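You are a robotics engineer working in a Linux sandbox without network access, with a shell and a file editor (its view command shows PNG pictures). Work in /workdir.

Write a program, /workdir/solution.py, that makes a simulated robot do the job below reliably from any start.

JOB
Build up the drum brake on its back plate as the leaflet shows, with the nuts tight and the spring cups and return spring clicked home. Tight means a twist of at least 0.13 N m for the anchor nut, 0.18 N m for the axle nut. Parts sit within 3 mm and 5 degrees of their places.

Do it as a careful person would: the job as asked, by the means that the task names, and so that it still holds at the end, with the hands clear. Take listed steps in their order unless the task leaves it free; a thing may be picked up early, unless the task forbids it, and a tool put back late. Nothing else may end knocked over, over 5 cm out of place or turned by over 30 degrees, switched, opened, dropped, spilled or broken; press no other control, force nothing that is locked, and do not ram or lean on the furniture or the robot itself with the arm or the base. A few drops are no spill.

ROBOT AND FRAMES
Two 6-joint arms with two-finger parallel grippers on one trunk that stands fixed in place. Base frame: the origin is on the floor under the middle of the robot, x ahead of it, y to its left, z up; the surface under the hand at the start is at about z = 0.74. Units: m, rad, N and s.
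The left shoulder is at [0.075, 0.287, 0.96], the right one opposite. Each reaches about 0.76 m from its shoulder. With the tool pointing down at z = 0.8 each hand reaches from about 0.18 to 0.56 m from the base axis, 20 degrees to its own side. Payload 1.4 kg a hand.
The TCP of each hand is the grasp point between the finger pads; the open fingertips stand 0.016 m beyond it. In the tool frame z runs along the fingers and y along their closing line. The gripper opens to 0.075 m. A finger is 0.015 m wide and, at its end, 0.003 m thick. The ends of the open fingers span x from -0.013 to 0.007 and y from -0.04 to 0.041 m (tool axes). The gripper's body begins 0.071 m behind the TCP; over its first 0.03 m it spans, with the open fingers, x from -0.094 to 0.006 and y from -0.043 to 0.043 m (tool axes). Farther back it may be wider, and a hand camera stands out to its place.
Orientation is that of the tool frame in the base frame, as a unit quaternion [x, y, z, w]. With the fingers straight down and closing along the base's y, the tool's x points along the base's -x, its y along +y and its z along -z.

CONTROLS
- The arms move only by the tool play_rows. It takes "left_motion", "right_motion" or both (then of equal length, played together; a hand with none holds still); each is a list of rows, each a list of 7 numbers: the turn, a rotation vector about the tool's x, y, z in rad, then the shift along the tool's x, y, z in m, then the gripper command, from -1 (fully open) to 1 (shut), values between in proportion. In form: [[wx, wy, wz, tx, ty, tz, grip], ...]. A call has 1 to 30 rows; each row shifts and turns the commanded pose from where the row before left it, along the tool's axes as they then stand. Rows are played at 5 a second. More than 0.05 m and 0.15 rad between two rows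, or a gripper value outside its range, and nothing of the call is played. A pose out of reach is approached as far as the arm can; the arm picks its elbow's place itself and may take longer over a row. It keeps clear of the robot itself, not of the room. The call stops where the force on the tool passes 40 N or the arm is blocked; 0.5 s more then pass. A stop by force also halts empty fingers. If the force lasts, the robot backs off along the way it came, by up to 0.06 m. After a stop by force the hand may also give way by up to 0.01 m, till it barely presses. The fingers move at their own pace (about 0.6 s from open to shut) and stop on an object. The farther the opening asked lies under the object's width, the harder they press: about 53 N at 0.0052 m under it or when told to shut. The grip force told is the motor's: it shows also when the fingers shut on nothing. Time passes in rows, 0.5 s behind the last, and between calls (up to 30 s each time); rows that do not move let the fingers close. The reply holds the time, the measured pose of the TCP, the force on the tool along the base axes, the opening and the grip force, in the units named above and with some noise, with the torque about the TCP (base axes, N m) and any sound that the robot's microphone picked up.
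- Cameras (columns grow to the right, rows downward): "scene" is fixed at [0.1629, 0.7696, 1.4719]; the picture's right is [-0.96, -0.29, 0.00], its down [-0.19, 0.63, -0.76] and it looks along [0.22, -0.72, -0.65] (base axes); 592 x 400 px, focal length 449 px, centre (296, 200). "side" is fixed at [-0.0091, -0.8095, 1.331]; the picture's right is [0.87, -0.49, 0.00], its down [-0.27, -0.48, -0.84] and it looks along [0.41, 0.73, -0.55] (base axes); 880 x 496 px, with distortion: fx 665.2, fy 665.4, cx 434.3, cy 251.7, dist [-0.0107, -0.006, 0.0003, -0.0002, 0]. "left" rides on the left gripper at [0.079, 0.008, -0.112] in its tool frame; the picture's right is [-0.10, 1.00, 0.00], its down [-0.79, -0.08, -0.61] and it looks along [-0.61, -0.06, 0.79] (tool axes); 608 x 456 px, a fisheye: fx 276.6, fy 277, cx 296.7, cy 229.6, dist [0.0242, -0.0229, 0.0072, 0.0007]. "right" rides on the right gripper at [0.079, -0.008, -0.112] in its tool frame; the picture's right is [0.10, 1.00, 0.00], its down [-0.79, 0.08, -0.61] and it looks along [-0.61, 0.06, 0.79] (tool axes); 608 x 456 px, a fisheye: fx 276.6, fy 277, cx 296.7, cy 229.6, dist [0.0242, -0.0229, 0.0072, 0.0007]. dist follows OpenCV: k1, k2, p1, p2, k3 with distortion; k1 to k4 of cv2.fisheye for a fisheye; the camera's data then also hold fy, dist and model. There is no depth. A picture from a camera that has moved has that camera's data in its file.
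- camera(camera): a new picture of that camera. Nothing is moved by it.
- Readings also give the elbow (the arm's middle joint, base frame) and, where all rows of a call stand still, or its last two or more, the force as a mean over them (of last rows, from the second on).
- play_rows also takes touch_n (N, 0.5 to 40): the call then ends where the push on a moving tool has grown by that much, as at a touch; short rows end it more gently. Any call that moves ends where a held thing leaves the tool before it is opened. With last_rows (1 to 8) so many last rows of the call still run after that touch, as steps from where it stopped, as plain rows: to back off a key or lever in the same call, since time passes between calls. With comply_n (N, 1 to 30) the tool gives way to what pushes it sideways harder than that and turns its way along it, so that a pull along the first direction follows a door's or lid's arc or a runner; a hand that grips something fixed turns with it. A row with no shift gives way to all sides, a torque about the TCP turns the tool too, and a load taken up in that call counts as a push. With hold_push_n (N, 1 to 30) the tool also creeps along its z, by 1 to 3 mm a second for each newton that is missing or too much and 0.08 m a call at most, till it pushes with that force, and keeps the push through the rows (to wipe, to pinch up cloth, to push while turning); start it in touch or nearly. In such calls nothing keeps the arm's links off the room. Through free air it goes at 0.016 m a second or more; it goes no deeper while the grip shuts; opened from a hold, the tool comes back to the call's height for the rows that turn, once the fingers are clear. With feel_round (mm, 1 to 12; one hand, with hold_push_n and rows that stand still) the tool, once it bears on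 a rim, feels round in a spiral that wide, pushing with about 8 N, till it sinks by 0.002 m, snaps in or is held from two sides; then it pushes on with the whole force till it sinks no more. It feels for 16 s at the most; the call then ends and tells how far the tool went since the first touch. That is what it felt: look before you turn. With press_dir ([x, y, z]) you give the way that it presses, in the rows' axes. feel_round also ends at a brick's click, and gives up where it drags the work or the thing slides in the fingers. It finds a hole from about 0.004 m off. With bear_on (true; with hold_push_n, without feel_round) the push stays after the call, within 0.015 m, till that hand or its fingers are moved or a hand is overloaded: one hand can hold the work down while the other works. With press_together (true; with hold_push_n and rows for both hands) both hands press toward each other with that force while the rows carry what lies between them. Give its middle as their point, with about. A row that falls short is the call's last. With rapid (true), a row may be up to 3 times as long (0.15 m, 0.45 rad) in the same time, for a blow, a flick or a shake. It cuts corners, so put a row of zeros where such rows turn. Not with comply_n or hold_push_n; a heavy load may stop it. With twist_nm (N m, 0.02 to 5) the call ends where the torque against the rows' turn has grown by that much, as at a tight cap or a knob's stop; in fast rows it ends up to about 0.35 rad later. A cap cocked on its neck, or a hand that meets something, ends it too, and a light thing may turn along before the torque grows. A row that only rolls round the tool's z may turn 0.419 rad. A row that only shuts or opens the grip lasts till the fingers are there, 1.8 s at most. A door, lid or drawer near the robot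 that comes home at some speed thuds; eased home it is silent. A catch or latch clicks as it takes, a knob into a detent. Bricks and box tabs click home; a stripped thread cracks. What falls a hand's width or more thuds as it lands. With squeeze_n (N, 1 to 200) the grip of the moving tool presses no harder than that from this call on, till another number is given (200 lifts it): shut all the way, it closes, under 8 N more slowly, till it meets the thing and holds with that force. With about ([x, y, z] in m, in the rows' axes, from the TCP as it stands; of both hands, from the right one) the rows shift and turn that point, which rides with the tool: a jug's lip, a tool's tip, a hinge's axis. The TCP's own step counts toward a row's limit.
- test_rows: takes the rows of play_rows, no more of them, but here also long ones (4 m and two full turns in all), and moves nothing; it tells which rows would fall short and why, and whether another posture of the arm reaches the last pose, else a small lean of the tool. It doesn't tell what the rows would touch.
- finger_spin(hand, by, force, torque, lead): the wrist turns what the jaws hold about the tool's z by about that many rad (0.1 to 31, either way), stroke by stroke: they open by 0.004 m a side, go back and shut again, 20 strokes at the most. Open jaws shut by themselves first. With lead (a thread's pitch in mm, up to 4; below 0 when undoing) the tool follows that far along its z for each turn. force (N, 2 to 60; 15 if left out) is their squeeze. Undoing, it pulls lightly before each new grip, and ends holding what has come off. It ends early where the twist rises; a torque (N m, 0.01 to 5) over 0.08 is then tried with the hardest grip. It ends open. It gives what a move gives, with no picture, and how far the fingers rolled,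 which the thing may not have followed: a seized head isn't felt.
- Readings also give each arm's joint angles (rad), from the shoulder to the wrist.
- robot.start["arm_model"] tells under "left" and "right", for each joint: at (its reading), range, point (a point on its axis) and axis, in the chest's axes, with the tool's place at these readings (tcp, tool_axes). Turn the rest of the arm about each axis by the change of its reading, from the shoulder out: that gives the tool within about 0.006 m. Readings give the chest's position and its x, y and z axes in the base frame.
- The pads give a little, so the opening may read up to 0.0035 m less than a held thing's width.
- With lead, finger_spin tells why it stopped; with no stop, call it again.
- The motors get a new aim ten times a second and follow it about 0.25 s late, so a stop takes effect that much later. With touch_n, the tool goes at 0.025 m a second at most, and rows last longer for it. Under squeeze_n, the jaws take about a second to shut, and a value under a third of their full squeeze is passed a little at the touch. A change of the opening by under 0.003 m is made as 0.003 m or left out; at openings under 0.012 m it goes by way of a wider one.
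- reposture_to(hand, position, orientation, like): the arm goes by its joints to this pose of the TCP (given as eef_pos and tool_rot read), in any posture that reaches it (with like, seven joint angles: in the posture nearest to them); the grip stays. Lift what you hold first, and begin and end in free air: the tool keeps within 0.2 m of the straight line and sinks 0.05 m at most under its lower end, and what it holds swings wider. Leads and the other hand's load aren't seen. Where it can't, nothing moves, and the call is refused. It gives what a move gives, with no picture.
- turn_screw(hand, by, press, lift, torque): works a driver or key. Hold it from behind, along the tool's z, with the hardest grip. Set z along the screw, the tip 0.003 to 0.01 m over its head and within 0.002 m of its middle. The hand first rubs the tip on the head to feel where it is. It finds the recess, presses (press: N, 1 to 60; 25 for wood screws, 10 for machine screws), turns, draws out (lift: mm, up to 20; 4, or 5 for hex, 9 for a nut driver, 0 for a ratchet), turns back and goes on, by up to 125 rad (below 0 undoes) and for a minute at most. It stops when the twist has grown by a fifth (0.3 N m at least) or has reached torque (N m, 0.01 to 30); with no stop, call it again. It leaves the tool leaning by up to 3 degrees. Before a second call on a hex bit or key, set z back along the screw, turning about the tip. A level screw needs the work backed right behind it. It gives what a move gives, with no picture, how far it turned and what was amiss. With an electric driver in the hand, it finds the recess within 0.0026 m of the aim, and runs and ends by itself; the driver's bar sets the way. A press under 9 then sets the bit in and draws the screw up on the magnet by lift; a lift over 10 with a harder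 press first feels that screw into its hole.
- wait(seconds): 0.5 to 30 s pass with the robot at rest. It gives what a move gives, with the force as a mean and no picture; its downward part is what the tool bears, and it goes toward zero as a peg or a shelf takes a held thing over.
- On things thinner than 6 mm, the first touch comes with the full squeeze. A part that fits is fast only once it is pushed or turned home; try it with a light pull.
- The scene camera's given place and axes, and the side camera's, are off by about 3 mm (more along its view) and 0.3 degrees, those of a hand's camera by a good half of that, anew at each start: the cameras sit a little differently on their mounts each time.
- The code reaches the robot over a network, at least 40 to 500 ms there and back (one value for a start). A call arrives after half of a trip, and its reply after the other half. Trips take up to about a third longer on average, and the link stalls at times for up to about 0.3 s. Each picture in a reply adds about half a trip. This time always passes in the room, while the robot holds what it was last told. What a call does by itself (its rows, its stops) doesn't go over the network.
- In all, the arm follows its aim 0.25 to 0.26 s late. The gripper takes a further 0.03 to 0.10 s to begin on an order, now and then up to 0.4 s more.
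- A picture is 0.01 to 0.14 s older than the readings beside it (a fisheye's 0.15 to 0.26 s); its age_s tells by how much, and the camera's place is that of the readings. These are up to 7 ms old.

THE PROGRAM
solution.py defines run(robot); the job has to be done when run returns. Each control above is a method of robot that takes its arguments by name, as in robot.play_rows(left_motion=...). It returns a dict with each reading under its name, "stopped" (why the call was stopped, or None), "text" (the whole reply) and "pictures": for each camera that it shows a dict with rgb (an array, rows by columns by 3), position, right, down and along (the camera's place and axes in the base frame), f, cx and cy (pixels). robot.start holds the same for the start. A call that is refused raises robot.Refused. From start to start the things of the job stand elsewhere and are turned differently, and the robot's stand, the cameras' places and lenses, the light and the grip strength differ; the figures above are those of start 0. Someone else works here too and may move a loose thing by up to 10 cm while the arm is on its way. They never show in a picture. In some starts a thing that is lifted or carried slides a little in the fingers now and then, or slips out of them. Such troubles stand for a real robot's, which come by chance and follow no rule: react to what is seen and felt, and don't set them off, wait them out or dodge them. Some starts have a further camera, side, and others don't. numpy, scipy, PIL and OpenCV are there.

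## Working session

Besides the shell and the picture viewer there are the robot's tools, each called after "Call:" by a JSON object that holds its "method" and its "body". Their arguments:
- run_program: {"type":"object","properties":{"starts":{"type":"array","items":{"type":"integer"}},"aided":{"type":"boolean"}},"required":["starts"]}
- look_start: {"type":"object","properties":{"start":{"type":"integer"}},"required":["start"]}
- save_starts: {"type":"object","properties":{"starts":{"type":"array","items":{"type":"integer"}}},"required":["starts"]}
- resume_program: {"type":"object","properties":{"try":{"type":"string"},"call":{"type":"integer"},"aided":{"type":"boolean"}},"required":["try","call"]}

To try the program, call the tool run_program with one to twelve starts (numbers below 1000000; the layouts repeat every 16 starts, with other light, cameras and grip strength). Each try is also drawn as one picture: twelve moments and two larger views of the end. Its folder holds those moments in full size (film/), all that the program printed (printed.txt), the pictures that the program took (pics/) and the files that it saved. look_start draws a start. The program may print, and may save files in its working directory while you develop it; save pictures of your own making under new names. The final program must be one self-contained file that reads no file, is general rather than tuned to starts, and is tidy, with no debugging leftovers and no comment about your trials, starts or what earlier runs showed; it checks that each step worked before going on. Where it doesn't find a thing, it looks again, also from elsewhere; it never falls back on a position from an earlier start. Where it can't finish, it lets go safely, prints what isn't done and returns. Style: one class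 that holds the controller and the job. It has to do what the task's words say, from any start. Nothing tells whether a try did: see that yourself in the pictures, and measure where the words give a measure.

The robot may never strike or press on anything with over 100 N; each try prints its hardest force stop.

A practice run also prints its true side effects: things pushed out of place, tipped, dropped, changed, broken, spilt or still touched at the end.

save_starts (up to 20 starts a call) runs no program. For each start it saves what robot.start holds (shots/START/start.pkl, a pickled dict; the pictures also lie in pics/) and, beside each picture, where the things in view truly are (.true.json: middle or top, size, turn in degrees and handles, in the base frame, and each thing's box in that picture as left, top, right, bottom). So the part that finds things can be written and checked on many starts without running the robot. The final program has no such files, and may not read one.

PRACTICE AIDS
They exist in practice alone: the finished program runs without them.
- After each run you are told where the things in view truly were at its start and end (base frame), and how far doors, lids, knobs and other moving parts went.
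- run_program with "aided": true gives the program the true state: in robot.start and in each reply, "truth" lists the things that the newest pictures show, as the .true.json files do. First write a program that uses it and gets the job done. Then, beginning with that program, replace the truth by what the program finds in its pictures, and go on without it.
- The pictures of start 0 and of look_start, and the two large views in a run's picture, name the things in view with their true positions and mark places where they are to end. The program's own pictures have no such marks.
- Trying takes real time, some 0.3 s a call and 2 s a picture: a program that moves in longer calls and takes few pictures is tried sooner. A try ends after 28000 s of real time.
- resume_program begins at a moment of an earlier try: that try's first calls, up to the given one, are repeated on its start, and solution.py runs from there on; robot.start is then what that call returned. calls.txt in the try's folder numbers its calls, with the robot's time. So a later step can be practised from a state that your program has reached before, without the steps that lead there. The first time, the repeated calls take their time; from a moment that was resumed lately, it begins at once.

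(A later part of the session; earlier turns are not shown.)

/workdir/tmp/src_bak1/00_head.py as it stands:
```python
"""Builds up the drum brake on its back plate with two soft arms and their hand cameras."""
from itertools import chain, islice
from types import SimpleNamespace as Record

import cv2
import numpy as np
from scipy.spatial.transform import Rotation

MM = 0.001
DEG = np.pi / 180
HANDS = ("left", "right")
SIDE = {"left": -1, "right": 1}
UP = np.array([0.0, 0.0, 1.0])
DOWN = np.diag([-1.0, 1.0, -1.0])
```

```bash
cd /workdir && ls && wc -l src/* tools/* exp/* | tail -80
```

```text
exp
pics
runs
shots
solution.py
src
start0
tmp
tools
    16 src/00_head.py
   129 src/05_class.py
   170 src/10_geom.py
    61 src/15_shapes.py
   156 src/20_vision.py
   217 src/30_arm.py
   124 src/40_calib.py
   194 src/50_move.py
   315 src/60_find.py
   169 src/65_stock.py
   209 src/70_plan.py
   289 src/80_handle.py
   125 src/85_fasten.py
   152 src/90_job.py
     4 src/99_run.py
    44 tools/ba0.py
    57 tools/ba1.py
    48 tools/base.py
     4 tools/both.sh
     6 tools/build.py
    25 tools/dev.py
    19 tools/dry.py
     7 tools/ed.py
    23 tools/fake.py
    54 tools/geo.py
    52 tools/harness.py
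    42 tools/kin2.py
    37 tools/kinfit.py
    18 tools/layout0.py
     3 tools/lg.sh
    19 tools/montage.py
    36 tools/pfit.py
    34 tools/pipe.py
    23 tools/plans.py
    66 tools/platefit.py
    19 tools/plot.py
    54 tools/runs.py
    36 tools/shapeba.py
     9 tools/show.py
    21 tools/stock.py
    21 exp/ident.py
    24 exp/ins.py
    53 exp/ins2.py
    54 exp/peck.py
    19 exp/probe.py
    50 exp/seq1.py
    13 exp/seq2.py
    25 exp/stiff.py
    18 exp/survey.py
    19 exp/survey2.py
  3382 total
```

```bash
cd /workdir && cat src/00_head.py src/05_class.py src/10_geom.py
```

```text
"""Builds up the drum brake on its back plate with two soft arms and their hand cameras."""
import re
from itertools import chain, islice, product
from types import SimpleNamespace as Record

import cv2
import numpy as np
from scipy.spatial.transform import Rotation

MM = 0.001
DEG = np.pi / 180
HANDS = ("left", "right")
SIDE = {"left": -1, "right": 1}
UP = np.array([0.0, 0.0, 1.0])
DOWN = np.diag([-1.0, 1.0, -1.0])

# The arm: joint limits, the dead band that friction gives each joint, and the signs of the dither that beats it.
JOINT_LOW = np.array([-2.583, -1.535, 0.46, -1.535, 0.035, -2.059])
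JOINT_HIGH = np.array([3.019, 2.059, 3.054, 1.535, 3.106, 2.059])
JOINT_MIDDLE = np.array([0.3, 0.7, 1.5, 1.0, 1.57, 0.0])
JOINT_HOME = np.array([0.0, 0.38, 1.58, 1.18, 1.35, 0.0])
PLAY = np.array([0.45, 1.5, 0.9, 0.8, 0.8, 0.8]) * DEG
DITHER = np.array([0.55, 1.7, -1.25, 0.85, 0.85, 0.9]) * DEG
STIFFNESS = np.array([80.0, 80.0, 80.0, 10.0, 10.0, 10.0])
SHOULDER = {name: np.array([0.06, -0.3 * SIDE[name], 0.96]) for name in HANDS}
# An arm's errors, their usual values and spreads: joint offsets, sag per rad and backlash; the arm's shift and tilt.
ERROR_UNITS = np.r_[np.full(18, DEG), MM, MM, MM, DEG, DEG]
ARM_MEAN = ERROR_UNITS * np.r_[np.zeros(6), 0, 0.3, -0.15, -0.4, -0.35, 0, -0.19, -0.11, -0.04, -0.06, -0.14, -0.11, -1, 0, 2, 0, -1]
ARM_SPREAD = ERROR_UNITS * np.r_[0.7, 0.8, 0.9, 5, 2.5, 4, 0.2, 0.5, 0.5, 0.4, 0.4, 0.2, np.full(6, 0.08), 2, 2, 2, 0.3, 0.6]
TRUNK = ((0.07, 0.12, 2.0), (0.168, 0.45, 0.862))
WRIST_TO_TCP = np.array([0.044, 0.0, 0.1663])
FULL_OPENING = 0.075
CAMERA_MOUNT = {"left": (0.079, 0.008, -0.1118, -0.4964, -0.5470, 1.6018),
                "right": (0.079, -0.008, -0.1118, -0.5345, -0.4838, 1.4152)}

# A finger in the tool frame, in mm: along z, the span in x and the thickness; and its two outlines as the camera sees them.
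FINGER = np.array([[16, -6, 5.5, 3], [10, -10, 6.5, 3.5], [0, -17, 7, 5], [-10, -24, 8, 6.5], [-30, -38, 9, 13],
                   [-45, -52, 10, 20], [-62, -90, 11, 28]])
FINGER_LINES = (((-0.5, -0.3, 16.4), (-7.5, 0, 13.9), (-13.5, -0.5, 4.9), (-33.5, -0.4, -25.1)),
                ((3.5, 4.7, 14.9), (6.5, 5, -0.1), (7.5, 5.6, -10.1), (8, 8.5, -20.1), (8.5, 12.2, -30.1), (9.5, 17.2, -45.1)))

# Hand stances: x, y toward the hand's own side, z, heading toward that side and tilt (degrees).
PARKED = (0.3, 0.4, 0.98, 15, 5)
SURVEY = ((0.3, 0.44, 0.95, 10, 3), (0.3, 0.26, 0.95, -10, 3), (0.3, 0.07, 0.95, -25, 5), (0.43, 0.07, 0.95, -25, 18),
          (0.45, 0.25, 0.95, -20, 14), (0.45, 0.43, 0.95, 15, 16), (0.57, 0.41, 0.95, 5, 33), (0.57, 0.25, 0.95, -10, 32),
          (0.54, 0.08, 0.95, -20, 35))

# The patches of the table that a hand looks over again: x from the plate, and y toward the hand's own side.
PATCHES = ((-0.13, 0.43), (0, 0.43), (0.13, 0.43), (0.13, 0.29), (0, 0.29), (-0.13, 0.29), (-0.13, 0.15), (0, 0.15), (0.13, 0.15),
           (0.05, 0.02), (-0.13, 0.02))

TABLE_GUESS = 0.74
PLATE_HEIGHT = 0.05
BOARD_HEIGHT = 0.012
WORK_AREA = (0.17, 0.85, -0.65, 0.65)
MAP_CELL = 0.002
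BLOB_FLOOR = 0.15

# Places on the plate, the left shoe and the left board, in mm.
SIDES = (1, -1)
ANCHOR_PIN = (-80, 24)
STEADY_PIN = (0, 88)
ROLLER_PIN = (81.9, 22.3)
SPRING_POST = (45.5, 71.8)
CAM_HOLE = (82, 0)
CAMSHAFT_HOLDER = (60.2, 15.3)
SPRING_BLOCKS = (-138.4, 0, 16)
RING_RISE = 5.4
RAG_HEAP = ((0, 110), (25, 102), (50, 85), (75, 60))

# Each kind of part: how many, its colour, its order of symmetry about z (0: round), whether either end may be up,
# and the tilts (degrees, about its y) at which it lies still.
KINDS = {name: Record(count=count, colour=colour, order=order, reversible=reversible, rests=rests)
         for name, count, colour, order, reversible, rests in (
             ("anchor bush", 2, "brass", 0, True, (0, 90)),
             ("cam bush", 1, "brass", 0, False, (0, 180, 74, 86)),
             ("left shoe", 1, "grey", 1, False, (0,)),
             ("right shoe", 1, "grey", 1, False, (0,)),
             ("camshaft", 1, "grey", 2, False, (0, 180, 86)),
             ("roller", 2, "grey", 0, True, (0, 90)),
             ("link", 1, "grey", 2, True, (0,)),
             ("anchor nut", 2, "grey", 6, True, (0, 90)),
             ("steady spring", 2, "blue", 0, True, (0, 90)),
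             ("cup", 2, "grey", 0, False, (0, 180, 90)),
             ("return spring", 1, "red", 2, False, (0, 75, 180)),
             ("hub", 1, "grey", 0, False, (0,)),
             ("washer", 1, "grey", 0, True, (0,)),
             ("axle nut", 1, "brass", 6, True, (0, 90)))}
CLIPS = ("cup", "return spring")
LARGE = ("left shoe", "right shoe", "hub", "return spring", "link", "camshaft")

# Where each kind can be pinched, in mm: the point, a direction, the width, and whether the fingers close along
# that direction or anywhere across it.
X, Y, Z = np.eye(3)
ALONG, ACROSS = True, False
FLATS = [(np.cos(angle), np.sin(angle), 0) for angle in np.arange(0, 180, 60) * DEG]
WALL = [np.array([np.cos(angle), np.sin(angle), 0]) for angle in np.array([84, 90, 96]) * DEG]
PINCHES = {
    "anchor bush": [((0, 0, 10.5), Z, 17, ACROSS), ((0, 0, 9.5), Z, 19, ALONG)],
    "cam bush": [((0, 0, 18), Z, 28, ACROSS), ((0, 0, 5), Z, 18.4, ACROSS), ((0, 0, 10.5), Z, 21, ALONG)],
    "left shoe": [(110.75 * way + 27 * Z, way, 7.5, ALONG) for way in WALL],
    "right shoe": [(-110.75 * way + 27 * Z, way, 7.5, ALONG) for way in WALL],
    "camshaft": [((0, 0, 46), X, 18.6, ALONG), ((0, 0, 44), (0.09, 0.996, 0), 40.8, ALONG), ((0, 0, 15), Z, 13, ACROSS)],
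    "roller": [((0, 0, 9), Z, 20.7, ACROSS), ((0, 0, 7), Z, 14, ALONG)],
    "link": [((0, y, z), X, 24, ALONG) for y, z in ((0, 5.5), (22, 3), (-22, 3))],
    "anchor nut": [((0, 0, 6), way, 16.8, ALONG) for way in FLATS] + [((0, 0, 4.9), Y, 19.4, ALONG), ((0, 0, 4.9), Z, 9.8, ALONG)],
    "steady spring": [((0, 0, 8), Z, 15.6, ACROSS)],
    "cup": [((0, 0, 5), Z, 18.8, ACROSS), ((0, 0, 4.6), Z, 9.2, ALONG)],
    "return spring": [((0, y, 0), Y, 12.8, ACROSS) for y in (0, 16, -16, 30, -30)],
    "hub": [((0, 0, 41), Z, 46.6, ACROSS)],
    "washer": [((0, 0, 3), Z, 36, ACROSS)],
    "axle nut": [((0, 0, 7.5), way, 24, ALONG) for way in FLATS] + [((0, 0, 6.5), Y, 27.7, ALONG), ((0, 0, 6.5), Z, 13, ALONG)]}
PAD = np.array([0, 0, 10.5 * MM])
TILTS = np.r_[np.arange(-40, 45, 5), np.arange(45, 61, 2.5)] * DEG
# Where room is short, a pinch may be moved ahead and up by so many mm.
NUDGES = ((0, 0), (0, 2), (3, 0), (-3, 0), (0, 4), (3, 3), (-3, 3), (0, 6), (0, 8), (0, 12))
# The tries to get a part onto its pin: the steps by which the aim is moved ahead and aside, and whether the part leans.
TRIES = ((0, 0, True), (0, 0, True), (0, 0, False), (1, 0, True), (-1, 0, True), (0, 0, True), (0, 1, False), (0, -1, False))

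# The nuts are run down in a light grip, which slips before the plate would turn, and are then tried with a set torque.
THREAD_PITCH = 1.5 * MM
SPANNER_PLAY = 14 * MM
SPANNER_SQUEEZE = 15
PROOF_TORQUE = {"anchor nut": 0.33, "axle nut": 0.4}

EDGE_FLOOR = 2.5
GRAIN_FLOOR = 5.0
EDGE_NOISE = 0.7


class BrakeBuilder:
    """Controller and job: sees the parts, plans the grips and builds up the brake."""

    def __init__(self, robot):
        self.robot = robot
        self.hands = [self.make_hand(name) for name in HANDS]
        self.snapped = False
        self.take_reply(robot.start)
        self.shapes = self.make_shapes()
        self.plate = Record(kind="plate", shape=self.shapes["plate"], pose=self.frame((0.5, 0, TABLE_GUESS + PLATE_HEIGHT)))
        self.plate_guess = self.plate.pose[:3, 3].copy()
        self.surroundings = self.body("surroundings", self.plate.pose)
        self.site, self.spent, self.done = None, [], 0
        self.boards, self.loose, self.mounted, self.sightings = [], [], [], []

    # ------------------------------------------------------------------ frames and shapes

    @staticmethod
    def frame(position=(0, 0, 0), turn=(0, 0, 0)):
        """A 4 x 4 pose from a position and a rotation vector or matrix."""
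        pose = np.eye(4)
        turn = np.array(turn, float)
        pose[:3, :3] = turn if turn.ndim == 2 else cv2.Rodrigues(turn)[0]
        pose[:3, 3] = position
        return pose

    @staticmethod
    def inverse(pose):
        back = np.eye(4)
        back[:3, :3] = pose[:3, :3].T
        back[:3, 3] = -pose[:3, 3] @ pose[:3, :3]
        return back

    @staticmethod
    def carry(pose, points):
        return np.asarray(points) @ pose[:3, :3].T + pose[:3, 3]

    @staticmethod
    def twist(pose):
        """Shift and rotation vector of a pose, as six numbers."""
        return np.r_[pose[:3, 3], Rotation.from_matrix(pose[:3, :3]).as_rotvec()]

    @staticmethod
    def arc(radius, start=0.0, end=360.0, at=(0, 0)):
        """Points of an arc; lengths in mm, angles in degrees."""
        count = int(np.clip(abs(end - start) * DEG * radius / 1.2, abs(end - start) / 15, abs(end - start) / 1.5))
        angles = np.linspace(start, end, count + 1, endpoint=abs(end - start) < 360) * DEG
        return np.c_[np.cos(angles), np.sin(angles)] * radius + at

    @staticmethod
    def prism(outline, low, high, *holes):
        """An upright prism (given in mm) with its outlines and a table of signed distances."""
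        size = np.ptp(outline, axis=0).max() * MM
        loops = []
        for loop in (outline, *holes):
            loop = np.array(loop, float) * MM
            ahead = np.roll(loop, -1, axis=0)
            pieces = np.ceil(np.linalg.norm(ahead - loop, axis=1) / max(1.5 * MM, size / 70)).astype(int)
            loop = np.vstack([np.linspace(a, b, n, endpoint=False) for a, b, n in zip(loop, ahead, pieces)])
            area = cv2.contourArea(loop.astype(np.float32), True)
            loops.append(loop if (area > 0) == (not loops) else loop[::-1])
        cell = max(0.15 * MM, size / 450)
        margin = min(size, 20 * MM)
        corner = loops[0].min(0) - margin
        columns, rows = ((loops[0].max(0) + margin - corner) / cell).astype(int) + 1
        inside = np.zeros((rows, columns), np.uint8)
        cv2.fillPoly(inside, [np.round((loop - corner) / cell * 16).astype(np.int32) for loop in loops], 1, shift=4)
        table = (cv2.distanceTransform(1 - inside, cv2.DIST_L2, 5)
                 - np.maximum(cv2.distanceTransform(inside, cv2.DIST_L2, 5) - 1, 0)) * cell
        middle = (loops[0].min(0) + loops[0].max(0)) / 2
        return Record(loops=loops, low=low * MM, high=high * MM, cell=cell, corner=corner, table=table.astype(np.float16),
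                      middle=middle, radius=np.linalg.norm(loops[0] - middle, axis=1).max())

    def tube(self, outer, low, high, bore=0.0, at=(0, 0)):
        return self.prism(self.arc(outer / 2, at=at), low, high, *([self.arc(bore / 2, at=at)] if bore else []))

    @staticmethod
    def shape(*prisms):
        """A rigid shape of prisms, with all their outline segments in flat arrays."""
        starts, ends, spans, follows = [], [], [], []
        for prism in prisms:
            for loop in prism.loops:
                follows.append(np.roll(np.arange(len(loop)), -1) + sum(map(len, starts)))
                starts.append(loop)
                ends.append(np.roll(loop, -1, axis=0))
                spans.append(np.tile([prism.low, prism.high], (len(loop), 1)))
        starts, ends, spans = np.vstack(starts), np.vstack(ends), np.vstack(spans)
        along = (ends - starts) / np.linalg.norm(ends - starts, axis=1, keepdims=True)
        balls = np.vstack([np.c_[ends, spans[:, level], np.zeros(len(ends))] for level in (0, 1)])
        low, high = balls[:, :3].min(0), balls[:, :3].max(0)
        return Record(prisms=prisms, middles=(starts + ends) / 2, ends=ends, along=along, spans=spans, balls=balls,
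                      follows=np.concatenate(follows), low=low, high=high, centre=(low + high) / 2)

    @staticmethod
    def rods(*lines):
        """A shape of round rods, each given in mm as its radius and the points that it runs through."""
        balls, directions = [], []
        for radius, line in lines:
            for a, b in zip(np.array(line[:-1]) * MM, np.array(line[1:]) * MM):
                length = np.linalg.norm(b - a)
                count = int(np.ceil(length / (1.5 * MM)))
                balls.append(np.c_[a + np.outer((np.arange(count) + 0.5) / count, b - a), np.full(count, radius * MM)])
                directions.append(np.tile((b - a) / length, (count, 1)))
        balls = np.vstack(balls)
        low, high = (balls[:, :3] - balls[:, 3:]).min(0), (balls[:, :3] + balls[:, 3:]).max(0)
        return Record(prisms=(), balls=balls, directions=np.vstack(directions), low=low, high=high, centre=(low + high) / 2)

    @staticmethod
    def outline_distance(prism, points):
        """Signed distance of points from a prism's outline, seen along its axis."""
        cells = (points[..., :2] - prism.corner) / prism.cell
        kept = np.clip(cells, 0, np.array(prism.table.shape[::-1]) - 1)
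        index = (kept + 0.5).astype(int)
        near = prism.table[index[..., 1], index[..., 0]].astype(float)
        beyond = np.hypot(*np.moveaxis(cells - kept, -1, 0)) * prism.cell
        far = np.hypot(*np.moveaxis(points[..., :2] - prism.middle, -1, 0)) - prism.radius
        return np.where(beyond > 0, np.maximum(np.hypot(near, beyond), far), near)

    def distance(self, bodies, points, limit=0.03):
        """Signed distance of each point from the nearest of the bodies, up to a limit."""
        flat = points.reshape(-1, 3)
        nearest = np.full(len(flat), limit)
        for body in bodies:
            local = self.carry(self.inverse(body.pose), flat)
            close = np.flatnonzero(np.all((local > body.shape.low - limit) & (local < body.shape.high + limit), axis=1))
            if len(close):
                local = local[close]
                for ball in () if body.shape.prisms else body.shape.balls[::2]:
                    nearest[close] = np.minimum(nearest[close], np.linalg.norm(local - ball[:3], axis=1) - ball[3])
                for prism in body.shape.prisms:
                    across = self.outline_distance(prism, local)
                    along = np.maximum(prism.low - local[:, 2], local[:, 2] - prism.high)
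                    gap = np.hypot(np.maximum(across, 0), np.maximum(along, 0)) + np.minimum(np.maximum(across, along), 0)
                    nearest[close] = np.minimum(nearest[close], gap)
        return nearest.reshape(points.shape[:-1])

    def hidden(self, bodies, points, eye):
        """Which points the bodies hide from the eye."""
        covered = np.zeros(len(points), bool)
        steps = np.array([0.04, 0.2, 0.35, 0.5, 0.65, 0.8, 0.96])
        for body in bodies:
            back = self.inverse(body.pose)
            local = self.carry(back, points)
            ray = self.carry(back, eye) - local + 1e-9
            flat = (ray[:, :2] ** 2).sum(1)
            for prism in body.shape.prisms:
                offset = prism.middle - local[:, :2]
                mid = (offset * ray[:, :2]).sum(1) / flat
                half = np.sqrt(np.maximum(mid ** 2 - ((offset ** 2).sum(1) - prism.radius ** 2) / flat, 0))
                levels = (np.array([[prism.low + 0.1 * MM], [prism.high - 0.1 * MM]]) - local[:, 2]) / ray[:, 2]
                enter = np.maximum(np.maximum(levels.min(0), mid - half), 0)
                leave = np.minimum(np.minimum(levels.max(0), mid + half), 1)
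                hit = np.flatnonzero((leave > enter) & ~covered)
                if len(hit):
                    share = enter[hit, None] + (leave - enter)[hit, None] * steps
                    samples = local[hit, None] + ray[hit, None] * share[..., None]
                    covered[hit] = self.outline_distance(prism, samples).min(1) < -0.1 * MM - prism.cell
        return covered

    def contour(self, body, eye):
        """A body's edges and silhouettes that face the eye: points, directions and ways to the nearer twin edge."""
        shape, turn = body.shape, body.pose[:3, :3].T
        local = self.carry(self.inverse(body.pose), eye)
        if not shape.prisms:
            aside = np.cross(shape.directions, local - shape.balls[:, :3])
            aside *= shape.balls[:, 3:] / np.linalg.norm(aside, axis=1, keepdims=True)
            points = np.vstack([shape.balls[:, :3] + aside, shape.balls[:, :3] - aside])
            return self.carry(body.pose, points), np.tile(shape.directions @ turn, (2, 1)), np.zeros_like(points)
        sight = local[:2] - shape.middles
        facing = sight[:, 0] * shape.along[:, 1] > sight[:, 1] * shape.along[:, 0]
        points, directions, twins = [], [], []
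        for level, exposed in ((0, local[2] < shape.spans[:, 0]), (1, local[2] > shape.spans[:, 1])):
            seen = np.flatnonzero(facing | exposed)
            twins.append(np.outer((shape.spans[seen, 1 - level] - shape.spans[seen, level]) * ~exposed[seen], UP))
            points.append(np.c_[shape.middles[seen], shape.spans[seen, level]])
            directions.append(np.c_[shape.along[seen], np.zeros(len(seen))])
        for index in np.flatnonzero(facing != facing[shape.follows]):
            low, high = shape.spans[index]
            count = max(1, int((high - low) / (1.5 * MM)))
            heights = low + (np.arange(count) + 0.5) * (high - low) / count
            points.append(np.c_[np.tile(shape.ends[index], (count, 1)), heights])
            directions.append(np.tile(UP, (count, 1)))
            twins.append(np.zeros((count, 3)))
        return self.carry(body.pose, np.vstack(points)), np.vstack(directions) @ turn, np.vstack(twins) @ turn
```

```bash
cd /workdir && cat src/30_arm.py src/50_move.py
```

```text
    # ------------------------------------------------------------------ the arms

    @staticmethod
    def spin(axis, angles):
        """Rotation matrices about one coordinate axis."""
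        i, j = (axis + 1) % 3, (axis + 2) % 3
        turn = np.zeros(np.shape(angles) + (3, 3))
        turn[..., axis, axis] = 1
        turn[..., i, i] = turn[..., j, j] = np.cos(angles)
        turn[..., j, i] = np.sin(angles)
        turn[..., i, j] = -np.sin(angles)
        return turn

    @staticmethod
    def frames(positions, turns):
        poses = np.zeros(np.broadcast_shapes(np.shape(positions)[:-1], turns.shape[:-2]) + (4, 4))
        poses[..., :3, :3], poses[..., :3, 3], poses[..., 3, 3] = turns, positions, 1
        return poses

    def tool_turn(self, heading, tilt):
        """The tool's axes with the fingers leaning from straight down toward a heading, and closing level."""
        return self.spin(2, heading) @ self.spin(1, -np.asarray(tilt)) @ DOWN

    @staticmethod
    def heading(pose):
        return np.arctan2(-pose[..., 0, 1], pose[..., 1, 1])

    @staticmethod
    def tilt(pose):
        return np.arctan2(-pose[..., 2, 0], -pose[..., 2, 2])

    def linkage(self, hand, joints):
        """The tool's pose, the elbow and the two wrist points for joint angles."""
        q = np.moveaxis(joints, -1, 0)
        yaw = hand.base[:3, :3] @ self.spin(2, hand.side * q[0])
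        forearm = yaw @ self.spin(1, q[1] + q[2] - np.pi / 2)
        wrist = yaw @ self.spin(1, q[1] + q[2] + q[3] - np.pi)
        elbow = hand.base[:3, 3] + yaw @ [0.02, 0, 0] + yaw @ self.spin(1, q[1]) @ [0, 0, 0.264]
        pitch_point = elbow + forearm @ [0.245, 0, 0.06]
        roll_point = pitch_point + wrist @ [0, 0, -0.074]
        turn = wrist @ self.spin(0, hand.side * (np.pi / 2 - q[4])) @ self.spin(2, -hand.side * q[5]) @ DOWN
        return self.frames(roll_point + turn @ WRIST_TO_TCP, turn), elbow, pitch_point, roll_point

    def forward(self, hand, joints):
        return self.linkage(hand, joints)[0]

    def solve(self, hand, poses):
        """Joint angles for tool poses; a pose out of reach gives a stretched arm, which is past a limit."""
        poses = self.inverse(hand.base) @ poses
        wrist = poses[..., :3, 3] - poses[..., :3, :3] @ WRIST_TO_TCP
        yaw = np.arctan2(wrist[..., 1], wrist[..., 0])
        rest = self.spin(2, -yaw) @ poses[..., :3, :3] @ DOWN
        pitch = np.arctan2(rest[..., 0, 2], rest[..., 2, 2])
        lean = -np.arcsin(np.clip(rest[..., 1, 2], -1, 1))
        roll = np.arctan2(rest[..., 1, 0], rest[..., 1, 1])
        out = np.hypot(wrist[..., 0], wrist[..., 1]) - 0.02 + 0.074 * np.sin(pitch)
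        up = wrist[..., 2] + 0.074 * np.cos(pitch)
        upper, fore = 0.264, np.hypot(0.245, 0.06)
        bend = np.arccos(np.clip((out ** 2 + up ** 2 - upper ** 2 - fore ** 2) / (2 * upper * fore), -1, 1))
        lift = np.arctan2(out, up) - np.arctan2(fore * np.sin(bend), upper + fore * np.cos(bend))
        elbow = bend + np.arctan2(0.06, 0.245)
        return np.stack([hand.side * yaw, lift, elbow, pitch - lift - elbow + np.pi, np.pi / 2 - hand.side * lean,
                         -hand.side * roll], -1)

    def strain_for(self, hand, joints, point, force, torque=0.0):
        """How far the joints' commands must lead for a point of the tool to push with a force and twist about the upright."""
        here, moved = self.forward(hand, joints), self.forward(hand, joints + np.eye(6) * 1e-5)
        shifts, turns = (moved - here)[:, :3] @ np.r_[point, 1], moved[:, 1, :3] @ here[0, :3] - here[1, :3] @ here[0, :3]
        return (shifts @ force + turns * torque) / 1e-5 / STIFFNESS

    @staticmethod
    def slack(joints):
        """How far, in rad, joint angles stay inside their limits."""
        return np.minimum(joints - JOINT_LOW, JOINT_HIGH - joints).min(-1)

    @staticmethod
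    def joint_error(model, joints, lag=0.0):
        """True minus read joint angles: offset, a share that grows with the angle, and backlash."""
        return model[:6] + model[6:12] * (joints - JOINT_MIDDLE) + model[12:18] * lag

    def set_model(self, hand, model):
        """Takes over an arm's errors: those of its joints, and a shift and tilt about the posture where it was trued."""
        hand.model, hand.base = model, self.frame(hand.shoulder)
        home, bent = self.forward(hand, JOINT_HOME + [np.zeros(6), model[:6]])[:, :3, 3]
        hand.base = self.frame(home + model[18:21], (*model[21:], 0)) @ self.frame(hand.shoulder - bent)

    def true_joints(self, hand):
        return hand.joints + self.joint_error(hand.model, hand.joints, hand.lag) + hand.local

    def tool_pose(self, hand):
        return self.forward(hand, self.true_joints(hand))

    def aim_for(self, hand, joints):
        """The readings at which the arm truly has these joint angles."""
        return joints - self.joint_error(hand.model, joints - hand.model[:6]) - hand.local

    def make_hand(self, name):
        mount = self.frame(CAMERA_MOUNT[name][:3], CAMERA_MOUNT[name][3:])
        side = -8 * SIDE[name]
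        balls = [(x, y, -77, 14) for x in np.linspace(-81, -8, 5) for y in (-30, -10, 10, 30)]
        balls += [(1, y, z, 4.5) for y in np.linspace(-39, 39, 9) for z in (-68, -86)]
        balls += [(x, y, -68, 4.5) for x in np.linspace(-90, -9, 9) for y in (-39, 39)]
        balls += [(-44, 0, z, 32) for z in (-105, -128, -150, -175)] + [(x, side, -124, 4.5) for x in np.linspace(-10, 70, 11)]
        balls += [(87, side, -122, 14)] + [(87 + x, side + y, z - 122, 6) for x, z in ((11, -2), (2, 11)) for y in (-8, 8)]
        return Record(name=name, side=SIDE[name], shoulder=SHOULDER[name], base=self.frame(SHOULDER[name]),
                      balls=np.array(balls) * MM, given_mount=mount, mount=mount, model=np.zeros(len(ARM_MEAN)),
                      local=np.zeros(6), joints=None, command=None, lag=np.zeros(6),
                      opening=FULL_OPENING, width=FULL_OPENING, held=None, grip=None, grasp=None, hold=0.0)

    def take_reply(self, reply, lost=()):
        """Keeps the readings of a reply; the hands in lost no longer know their commanded pose."""
        self.reply = reply
        self.listen(reply)
        for hand in self.hands:
            position, turn = reply[hand.name + "_eef_pos"], Rotation.from_quat(reply[hand.name + "_tool_rot"]).as_matrix()
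            hand.joints = self.solve(hand, hand.base @ self.frame(position - hand.shoulder, turn))
            hand.width = reply[hand.name + "_grip_width"]
            if hand.command is None or any(hand is other for other in lost):
                hand.command = hand.joints
            hand.lag = np.clip((hand.command - hand.joints) / PLAY, -1, 1)

    def listen(self, reply):
        """Notes whether a clip was last heard to snap home or to pop off."""
        for sound in re.findall(r"snap|click|pop", " ".join(re.findall(r"heard:.*", reply["text"]))):
            self.snapped = sound != "pop"
            self.note("HEARD", sound)  #dev

    def play(self, *tracks, **options):
        """Plays (hand, commanded joint angles per row) tracks together; tells whether they ran to their end."""
        tracks = [(hand, self.within_row_limits(hand, path)) for hand, path in tracks]
        count = max(len(path) for _, path in tracks)
        for first in range(0, count, 30):
            motions = {}
            for hand, path in tracks:
                path = np.array([hand.command] + [path[min(i, len(path) - 1)] for i in range(first, min(first + 30, count))])
                poses = self.forward(hand, path)
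                steps = [self.twist(self.inverse(a) @ b) for a, b in zip(poses, poses[1:])]
                grip = 1 - 2 * hand.opening / FULL_OPENING
                motions[hand.name + "_motion"] = [np.r_[step[3:], step[:3], grip].round(7).tolist() for step in steps]
                hand.command = path[-1]
            reply = self.robot.play_rows(**motions, **options)
            self.take_reply(reply, [hand for hand, _ in tracks if reply["stopped"]])
            if "out of reach" in reply["text"]: self.note("REACH", re.findall(r"out of reach.*", reply["text"])[0][40:150])  #dev
            if reply["stopped"]:
                self.note("stopped", reply["stopped"])  #dev
                return False
        return True

    def spaced(self, hand, corners, pace=1.0):
        """Rows along straight joint moves through the corners, at a share of the top pace."""
        dense = np.vstack([corners[:1]] + [np.linspace(a, b, 21)[1:] for a, b in zip(corners, corners[1:])])
        poses = self.forward(hand, dense)
        shifts = np.linalg.norm(np.diff(poses[:, :3, 3], axis=0), axis=1) / 0.042
        turns = np.linalg.norm(np.diff(poses[:, :3, :3], axis=0), axis=(1, 2)) / np.sqrt(2) / 0.125
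        bends = np.abs(np.diff(dense, axis=0)).max(1) / 0.16
        way = np.r_[0, np.cumsum(np.maximum.reduce([shifts, turns, bends]) / pace + 1e-9)]
        marks = np.linspace(0, way[-1], int(np.ceil(way[-1])) + 1)[1:]
        return np.stack([np.interp(marks, way, column) for column in dense.T], 1)

    @staticmethod
    def shaken(rows, first, last):
        """The rows with a dither on top, whose size (in dead bands) goes from first to last, and a plain row to end."""
        beats = np.arange(len(rows)) // 2
        size = np.linspace(first, last, beats[-1] + 1)[beats] * (-1.0) ** beats
        return np.vstack([rows + size[:, None] * DITHER, rows[-1:]])

    def settle(self, hand, pose, tolerance=2.5 * MM, lead=None):
        """Goes to a pose in free air and shakes the friction out of the joints, again if it rests too far off."""
        goal = self.aim_for(hand, self.solve(hand, pose))
        lead = self.spaced(hand, [hand.command, goal], 0.5) if lead is None else lead
        for size in (1.45, 1.35, 1.35, 1.6):
            if not self.play((hand, np.vstack([lead, self.shaken(np.tile(goal, (14, 1)), size, 0.65)]))):
                return
            hand.command = goal + 0.6 * (hand.joints - goal)
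            hand.lag, lead = (hand.command - hand.joints) / PLAY, goal[None]
            miss = self.carry(self.tool_pose(hand), PAD) - self.carry(pose, PAD)
            self.note("settle", hand.name, (hand.joints - goal) / DEG, miss / MM)  #dev
            if np.linalg.norm(miss * [1, 1, 0.7]) < tolerance:
                return

    def set_opening(self, hand, opening, **options):
        hand.opening = float(np.clip(opening, 0, FULL_OPENING))
        self.play((hand, [hand.command]), **options)

    def finger_balls(self, opening):
        """Balls (x, y, z, radius) in the tool frame that fill the fingers."""
        balls = []
        for z in (14.5, 11.5, 8, 4, -1, -7, -14, -23, -34, -46, -57):
            low, high, thick = (np.interp(-z, -FINGER[:, 0], FINGER[:, k]) for k in (1, 2, 3))
            for x in np.linspace(low + thick / 2, min(high, 6) - thick / 2, int((high - low) / (thick * 0.7 + 1)) + 1):
                balls += [(x, side * (opening / MM + thick) / 2, z, thick / 2) for side in (1, -1)]
        return np.array(balls) * MM

    def look(self, hand):
        """A picture from a hand's camera, with the pose that the arm's model gives it and the gripper masked out."""
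        reply = self.robot.camera(camera=hand.name)
        self.listen(reply)
        view = self.make_view(reply["pictures"][hand.name])
        view.hand, view.joints, view.lag, view.width = hand, hand.joints, hand.lag, hand.width
        view.pose = self.tool_pose(hand) @ hand.mount
        view.lit = view.free.copy()
        self.mask_gripper(view)
        self.keep(view)  #dev
        return view

    def mask_gripper(self, view):
        back = self.inverse(view.hand.mount)
        corners = np.array([[(x, y, z) for x in (low, high) for y in (-0.5, thick)] for z, low, high, thick in FINGER]) * MM
        pieces = [(corners[k:k + 2].reshape(-1, 3) + [0, view.width / 2, 0]) * [1, side, 1]
                  for k in range(len(FINGER) - 1) for side in (1, -1)]
        grid = np.meshgrid(np.linspace(-0.095, 0.012, 5), np.linspace(-0.05, 0.05, 7), (-0.06, -0.2))
        mask = np.zeros_like(view.lit)
        for piece in (*pieces, np.stack(grid, -1).reshape(-1, 3)):
            pixels = self.lens_project(view.lens, self.carry(back, piece))
            cv2.fillPoly(mask, [cv2.convexHull(np.round(pixels).astype(np.int32))], 1)
        view.free, view.fields = view.lit & (1 - cv2.dilate(mask, np.ones((5, 5)))), None

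    # ------------------------------------------------------------------ moving clear of things

    def table_height(self):
        return self.plate.pose[2, 3] - PLATE_HEIGHT

    def obstacles(self, *but):
        stand = Record(shape=self.shapes["stand"], pose=self.plate.pose)
        return [body for body in (self.plate, stand, self.surroundings, *self.boards, *self.mounted, *self.loose)
                if not any(body is other for other in but)]

    def arm_balls(self, hand, joints, opening, load=None):
        """Balls that fill a hand, its forearm and what it holds: centres per posture, radii, and which are fingers."""
        fingers = self.finger_balls(opening)
        balls = np.vstack([fingers, hand.balls] + ([] if load is None else [load]))
        pose, elbow, pitch_point, roll_point = self.linkage(hand, joints)
        centres = balls[:, :3] @ np.swapaxes(pose[..., :3, :3], -1, -2) + pose[..., None, :3, 3]
        outward = pitch_point - hand.shoulder
        across = np.cross(UP, outward) / np.linalg.norm(outward[..., :2], axis=-1, keepdims=True)
        motor = roll_point + np.cross(across, roll_point - pitch_point)
        links = np.stack([motor, pitch_point] + [elbow + (pitch_point - elbow) * share for share in (0, 0.25, 0.5, 0.75)], -2)
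        radii = np.r_[balls[:, 3], 0.045, np.full(5, 0.055)]
        return np.concatenate([centres, links], -2), radii, np.arange(len(radii)) < len(fingers)

    def gaps(self, hand, joints, opening, bodies, load=None, limit=0.03, alone=False):
        """Per posture and ball, the room left to the table, the bodies, the trunk and the other arm."""
        centres, radii, fingers = self.arm_balls(hand, joints, opening, load)
        room = np.empty(centres.shape[:-1])
        for group, largest in ((radii <= 0.02, 0.02), (radii > 0.02, 0.055)):
            room[..., group] = self.distance(bodies, centres[..., group, :], limit + largest)
        room = np.minimum(room, centres[..., 2] - self.table_height())
        for front, side, top in TRUNK:
            room = np.minimum(room, np.linalg.norm(np.maximum(np.abs(centres) - [front, side, top], 0), axis=-1))
        room = np.minimum(room, np.linalg.norm(centres - hand.shoulder + UP * 0.02, axis=-1) - 0.09)
        other = self.other(hand)
        theirs, their_radii, _ = self.arm_balls(other, self.true_joints(other), other.opening)
        large = their_radii > 0.006
        if not alone and np.linalg.norm(centres[..., -6:, None, :] - theirs[-6:], axis=-1).min() < 0.45:
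            for centre, radius in zip(theirs[large], their_radii[large]):
                room = np.minimum(room, np.linalg.norm(centres - centre, axis=-1) - radius - 0.02)
        return np.minimum(room - radii, limit), fingers

    def other(self, hand):
        return self.hands[hand is self.hands[0]]

    def load_balls(self, hand):
        """Small balls along the outlines of what the hand holds, in the tool frame."""
        if hand.held is None:
            return None
        balls = hand.held.shape.balls
        balls = balls[::max(1, len(balls) // 90)]
        return np.c_[self.carry(hand.grip, balls[:, :3]), balls[:, 3]]

    def raised(self, hand, pose, rise):
        """Joint angles along a way up from a pose that draws back toward the shoulder where reach runs out."""
        back = (hand.shoulder - pose[:3, 3]) * [1, 1, 0]
        steps = np.arange(0, 0.2, 0.004)[:, None] * back / np.linalg.norm(back)
        way = []
        for height in np.linspace(0, rise, int(rise / 0.02) + 2):
            joints = self.solve(hand, self.frames(pose[:3, 3] + UP * height + steps, pose[:3, :3]))
            way.append(joints[np.argmax(np.minimum(self.slack(joints), 0.1)) if height else 0])
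        return np.array(way)

    def route(self, hand, pose):
        """Rows of true joint angles to a pose: up, across and down, as low as leaves room."""
        start, bodies, load = self.tool_pose(hand), self.obstacles(), self.load_balls(hand)
        best = None
        for level in (0, *np.arange(0.84, 1.05, 0.03)):
            up, down = (self.raised(hand, end, max(level - end[2, 3], 0)) for end in (start, pose))
            across = np.linspace(up[-1], down[-1], 25)
            room = self.gaps(hand, np.vstack([up, across, down[::-1]]), hand.opening, bodies, load)[0].min(1)
            ends = np.r_[room[:len(up)] - min(room[0] - 0.003, 0.012), room[-len(down):] - min(room[-1] - 0.003, 0.012)]
            travelled = np.linalg.norm(np.diff(self.forward(hand, across)[:, :3], axis=0) * [0.1, 0.1, 0.1, 1], axis=(1, 2)).sum()
            merit = min(room[len(up):-len(down)].min() - min(0.025, 0.004 + 0.3 * travelled), ends.min())
            if best is None or merit > best[0] + 0.001:
                best = merit, up, down
            if merit >= 0:
                break
        merit, up, down = best
        self.note("route", hand.name, merit / MM, level)  #dev
        legs = [(up, 0.45), (np.array([up[-1], down[-1]]), 1.0), (down[::-1], 0.45)]
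        rows = [self.spaced(hand, corners, pace) for corners, pace in legs if np.abs(corners[0] - corners[-1]).max() > 1e-4]
        return np.vstack([*rows, down[:1]])

    def led(self, hand, rows):
        """Commands for rows of true joint angles, each joint led by its dead band in the way that it moves."""
        aims = self.aim_for(hand, rows)
        speed = np.diff(np.vstack([hand.joints, aims]), axis=0)
        lead, leads = np.clip((hand.command - hand.joints) / PLAY, -1, 1), []
        for step in speed:
            lead = np.clip(lead + step / (0.3 * DEG), -0.9, 0.9)
            leads.append(lead * PLAY)
        return aims + leads

    def within_row_limits(self, hand, rows):
        """The rows, with more put between those that lie too far apart."""
        rows = np.vstack([hand.command, rows])
        while True:
            poses = self.forward(hand, rows)
            shifts = np.linalg.norm(np.diff(poses[:, :3, 3], axis=0), axis=1) / 0.048
            turns = np.linalg.norm(np.diff(poses[:, :3, :3], axis=0), axis=(1, 2)) / np.sqrt(2) / 0.143
            counts = np.maximum(shifts, turns).astype(int) + 1
            if counts.max() == 1:
                return rows[1:]
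            rows = np.vstack([rows[:1]] + [np.linspace(a, b, count + 1)[1:] for a, b, count in zip(rows, rows[1:], counts)])

    def glide(self, *tracks):
        """Plays (hand, true joint angles per row) tracks through free air.

        What the hands then lag by beyond their dead bands is load or drift, and is taken into their commands."""
        self.play(*[(hand, self.led(hand, np.vstack([rows] + [rows[-1:]] * 2))) for hand, rows in tracks])
        for hand, _ in tracks:
            hand.command = hand.joints + hand.lag * PLAY

    def travel(self, hand, pose, exact=True):
        """Goes to a pose by a free way; exactly, or within a few millimetres."""
        hand.local = np.zeros(6)
        rows = self.route(hand, pose)
        if exact:
            self.settle(hand, pose, lead=self.led(hand, rows))
        else:
            self.glide((hand, rows))

    def open_to(self, hand, opening):
        """Has the fingers take an opening with their next move, after rising as far as that needs."""
        for _ in range(3):
            room, fingers = self.gaps(hand, self.true_joints(hand)[None], opening, self.obstacles())
            if opening != hand.opening and room[0, fingers].min() < 5 * MM:
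                self.rise(hand, 0.03)
        hand.opening = opening

    def stance(self, hand, x, out, z, heading, tilt):
        """A tool pose given for either hand alike: out and heading count toward the hand's own side."""
        return self.frame((x, -hand.side * out, z), self.tool_turn(-hand.side * heading * DEG, tilt * DEG))

    def move_both(self, poses):
        """Moves both hands at once, high over the table."""
        tracks = []
        for hand, pose in zip(self.hands, poses):
            hand.local = np.zeros(6)
            rows = self.spaced(hand, np.array([self.true_joints(hand), self.solve(hand, pose)]))
            tracks.append((hand, np.vstack([rows, rows[-1:]])))
        self.glide(*tracks)

    def park(self, hand):
        pose = self.stance(hand, *PARKED)
        if np.linalg.norm(self.tool_pose(hand)[:3, 3] - pose[:3, 3]) > 0.04:
            self.travel(hand, pose, exact=False)

    def survey(self):
        """Pictures of the whole table from both hands, which keep apart by going round in opposite senses."""
        views = []
        for number, stances in enumerate(zip(SURVEY, SURVEY[::-1])):
            for hand in self.hands:
                hand.opening = FULL_OPENING if number < 3 else 0.0
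            self.move_both([self.stance(hand, *stance) for hand, stance in zip(self.hands, stances)])
            views += [self.look(hand) for hand in self.hands]
        return views

    def get_bearings(self):
        """Finds the plate and calibrates the cameras and arms; gives the views of the table."""
        self.move_both([self.stance(hand, *PARKED) for hand in self.hands])
        self.find_plate()
        views = self.survey()
        for hand in self.hands:
            self.calibrate_mount(hand, [view for view in views if view.hand is hand and view.width > FULL_OPENING - MM])
        for view in views:
            self.mask_gripper(view)
        self.calibrate(views)
        self.move_both([self.stance(hand, *PARKED) for hand in self.hands])
        for hand in self.hands:
            views += self.circle_plate(hand)
            self.park(hand)
        self.calibrate_arms(self.sightings, True)
        for view in views:
            self.repose(view)
        return views

    def circle_plate(self, hand):
        """Close views of the plate from several sides."""
        centre, views = self.plate.pose[:3, 3], []
        bearing = np.arctan2(*(centre - hand.shoulder)[1::-1])
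        for turn, tilt in ((-50, 20), (0, 40), (0, 5), (50, 20)):
            heading = bearing + turn * DEG
            backs = np.arange(0.0, 0.2, 0.01)[:, None] * [np.cos(bearing), np.sin(bearing), 0]
            poses = self.frames(centre + UP * 0.135 - backs, self.tool_turn(heading, tilt * DEG))
            reachable = np.flatnonzero(self.slack(self.solve(hand, poses)) > 0.12)
            if len(reachable):
                self.travel(hand, poses[reachable[0]])
                views.append(self.look(hand))
                sighting = self.sight_plate(views[-1], 10)
                views[-1].fields = None
                self.sightings += [sighting] if sighting else []
        return views
```

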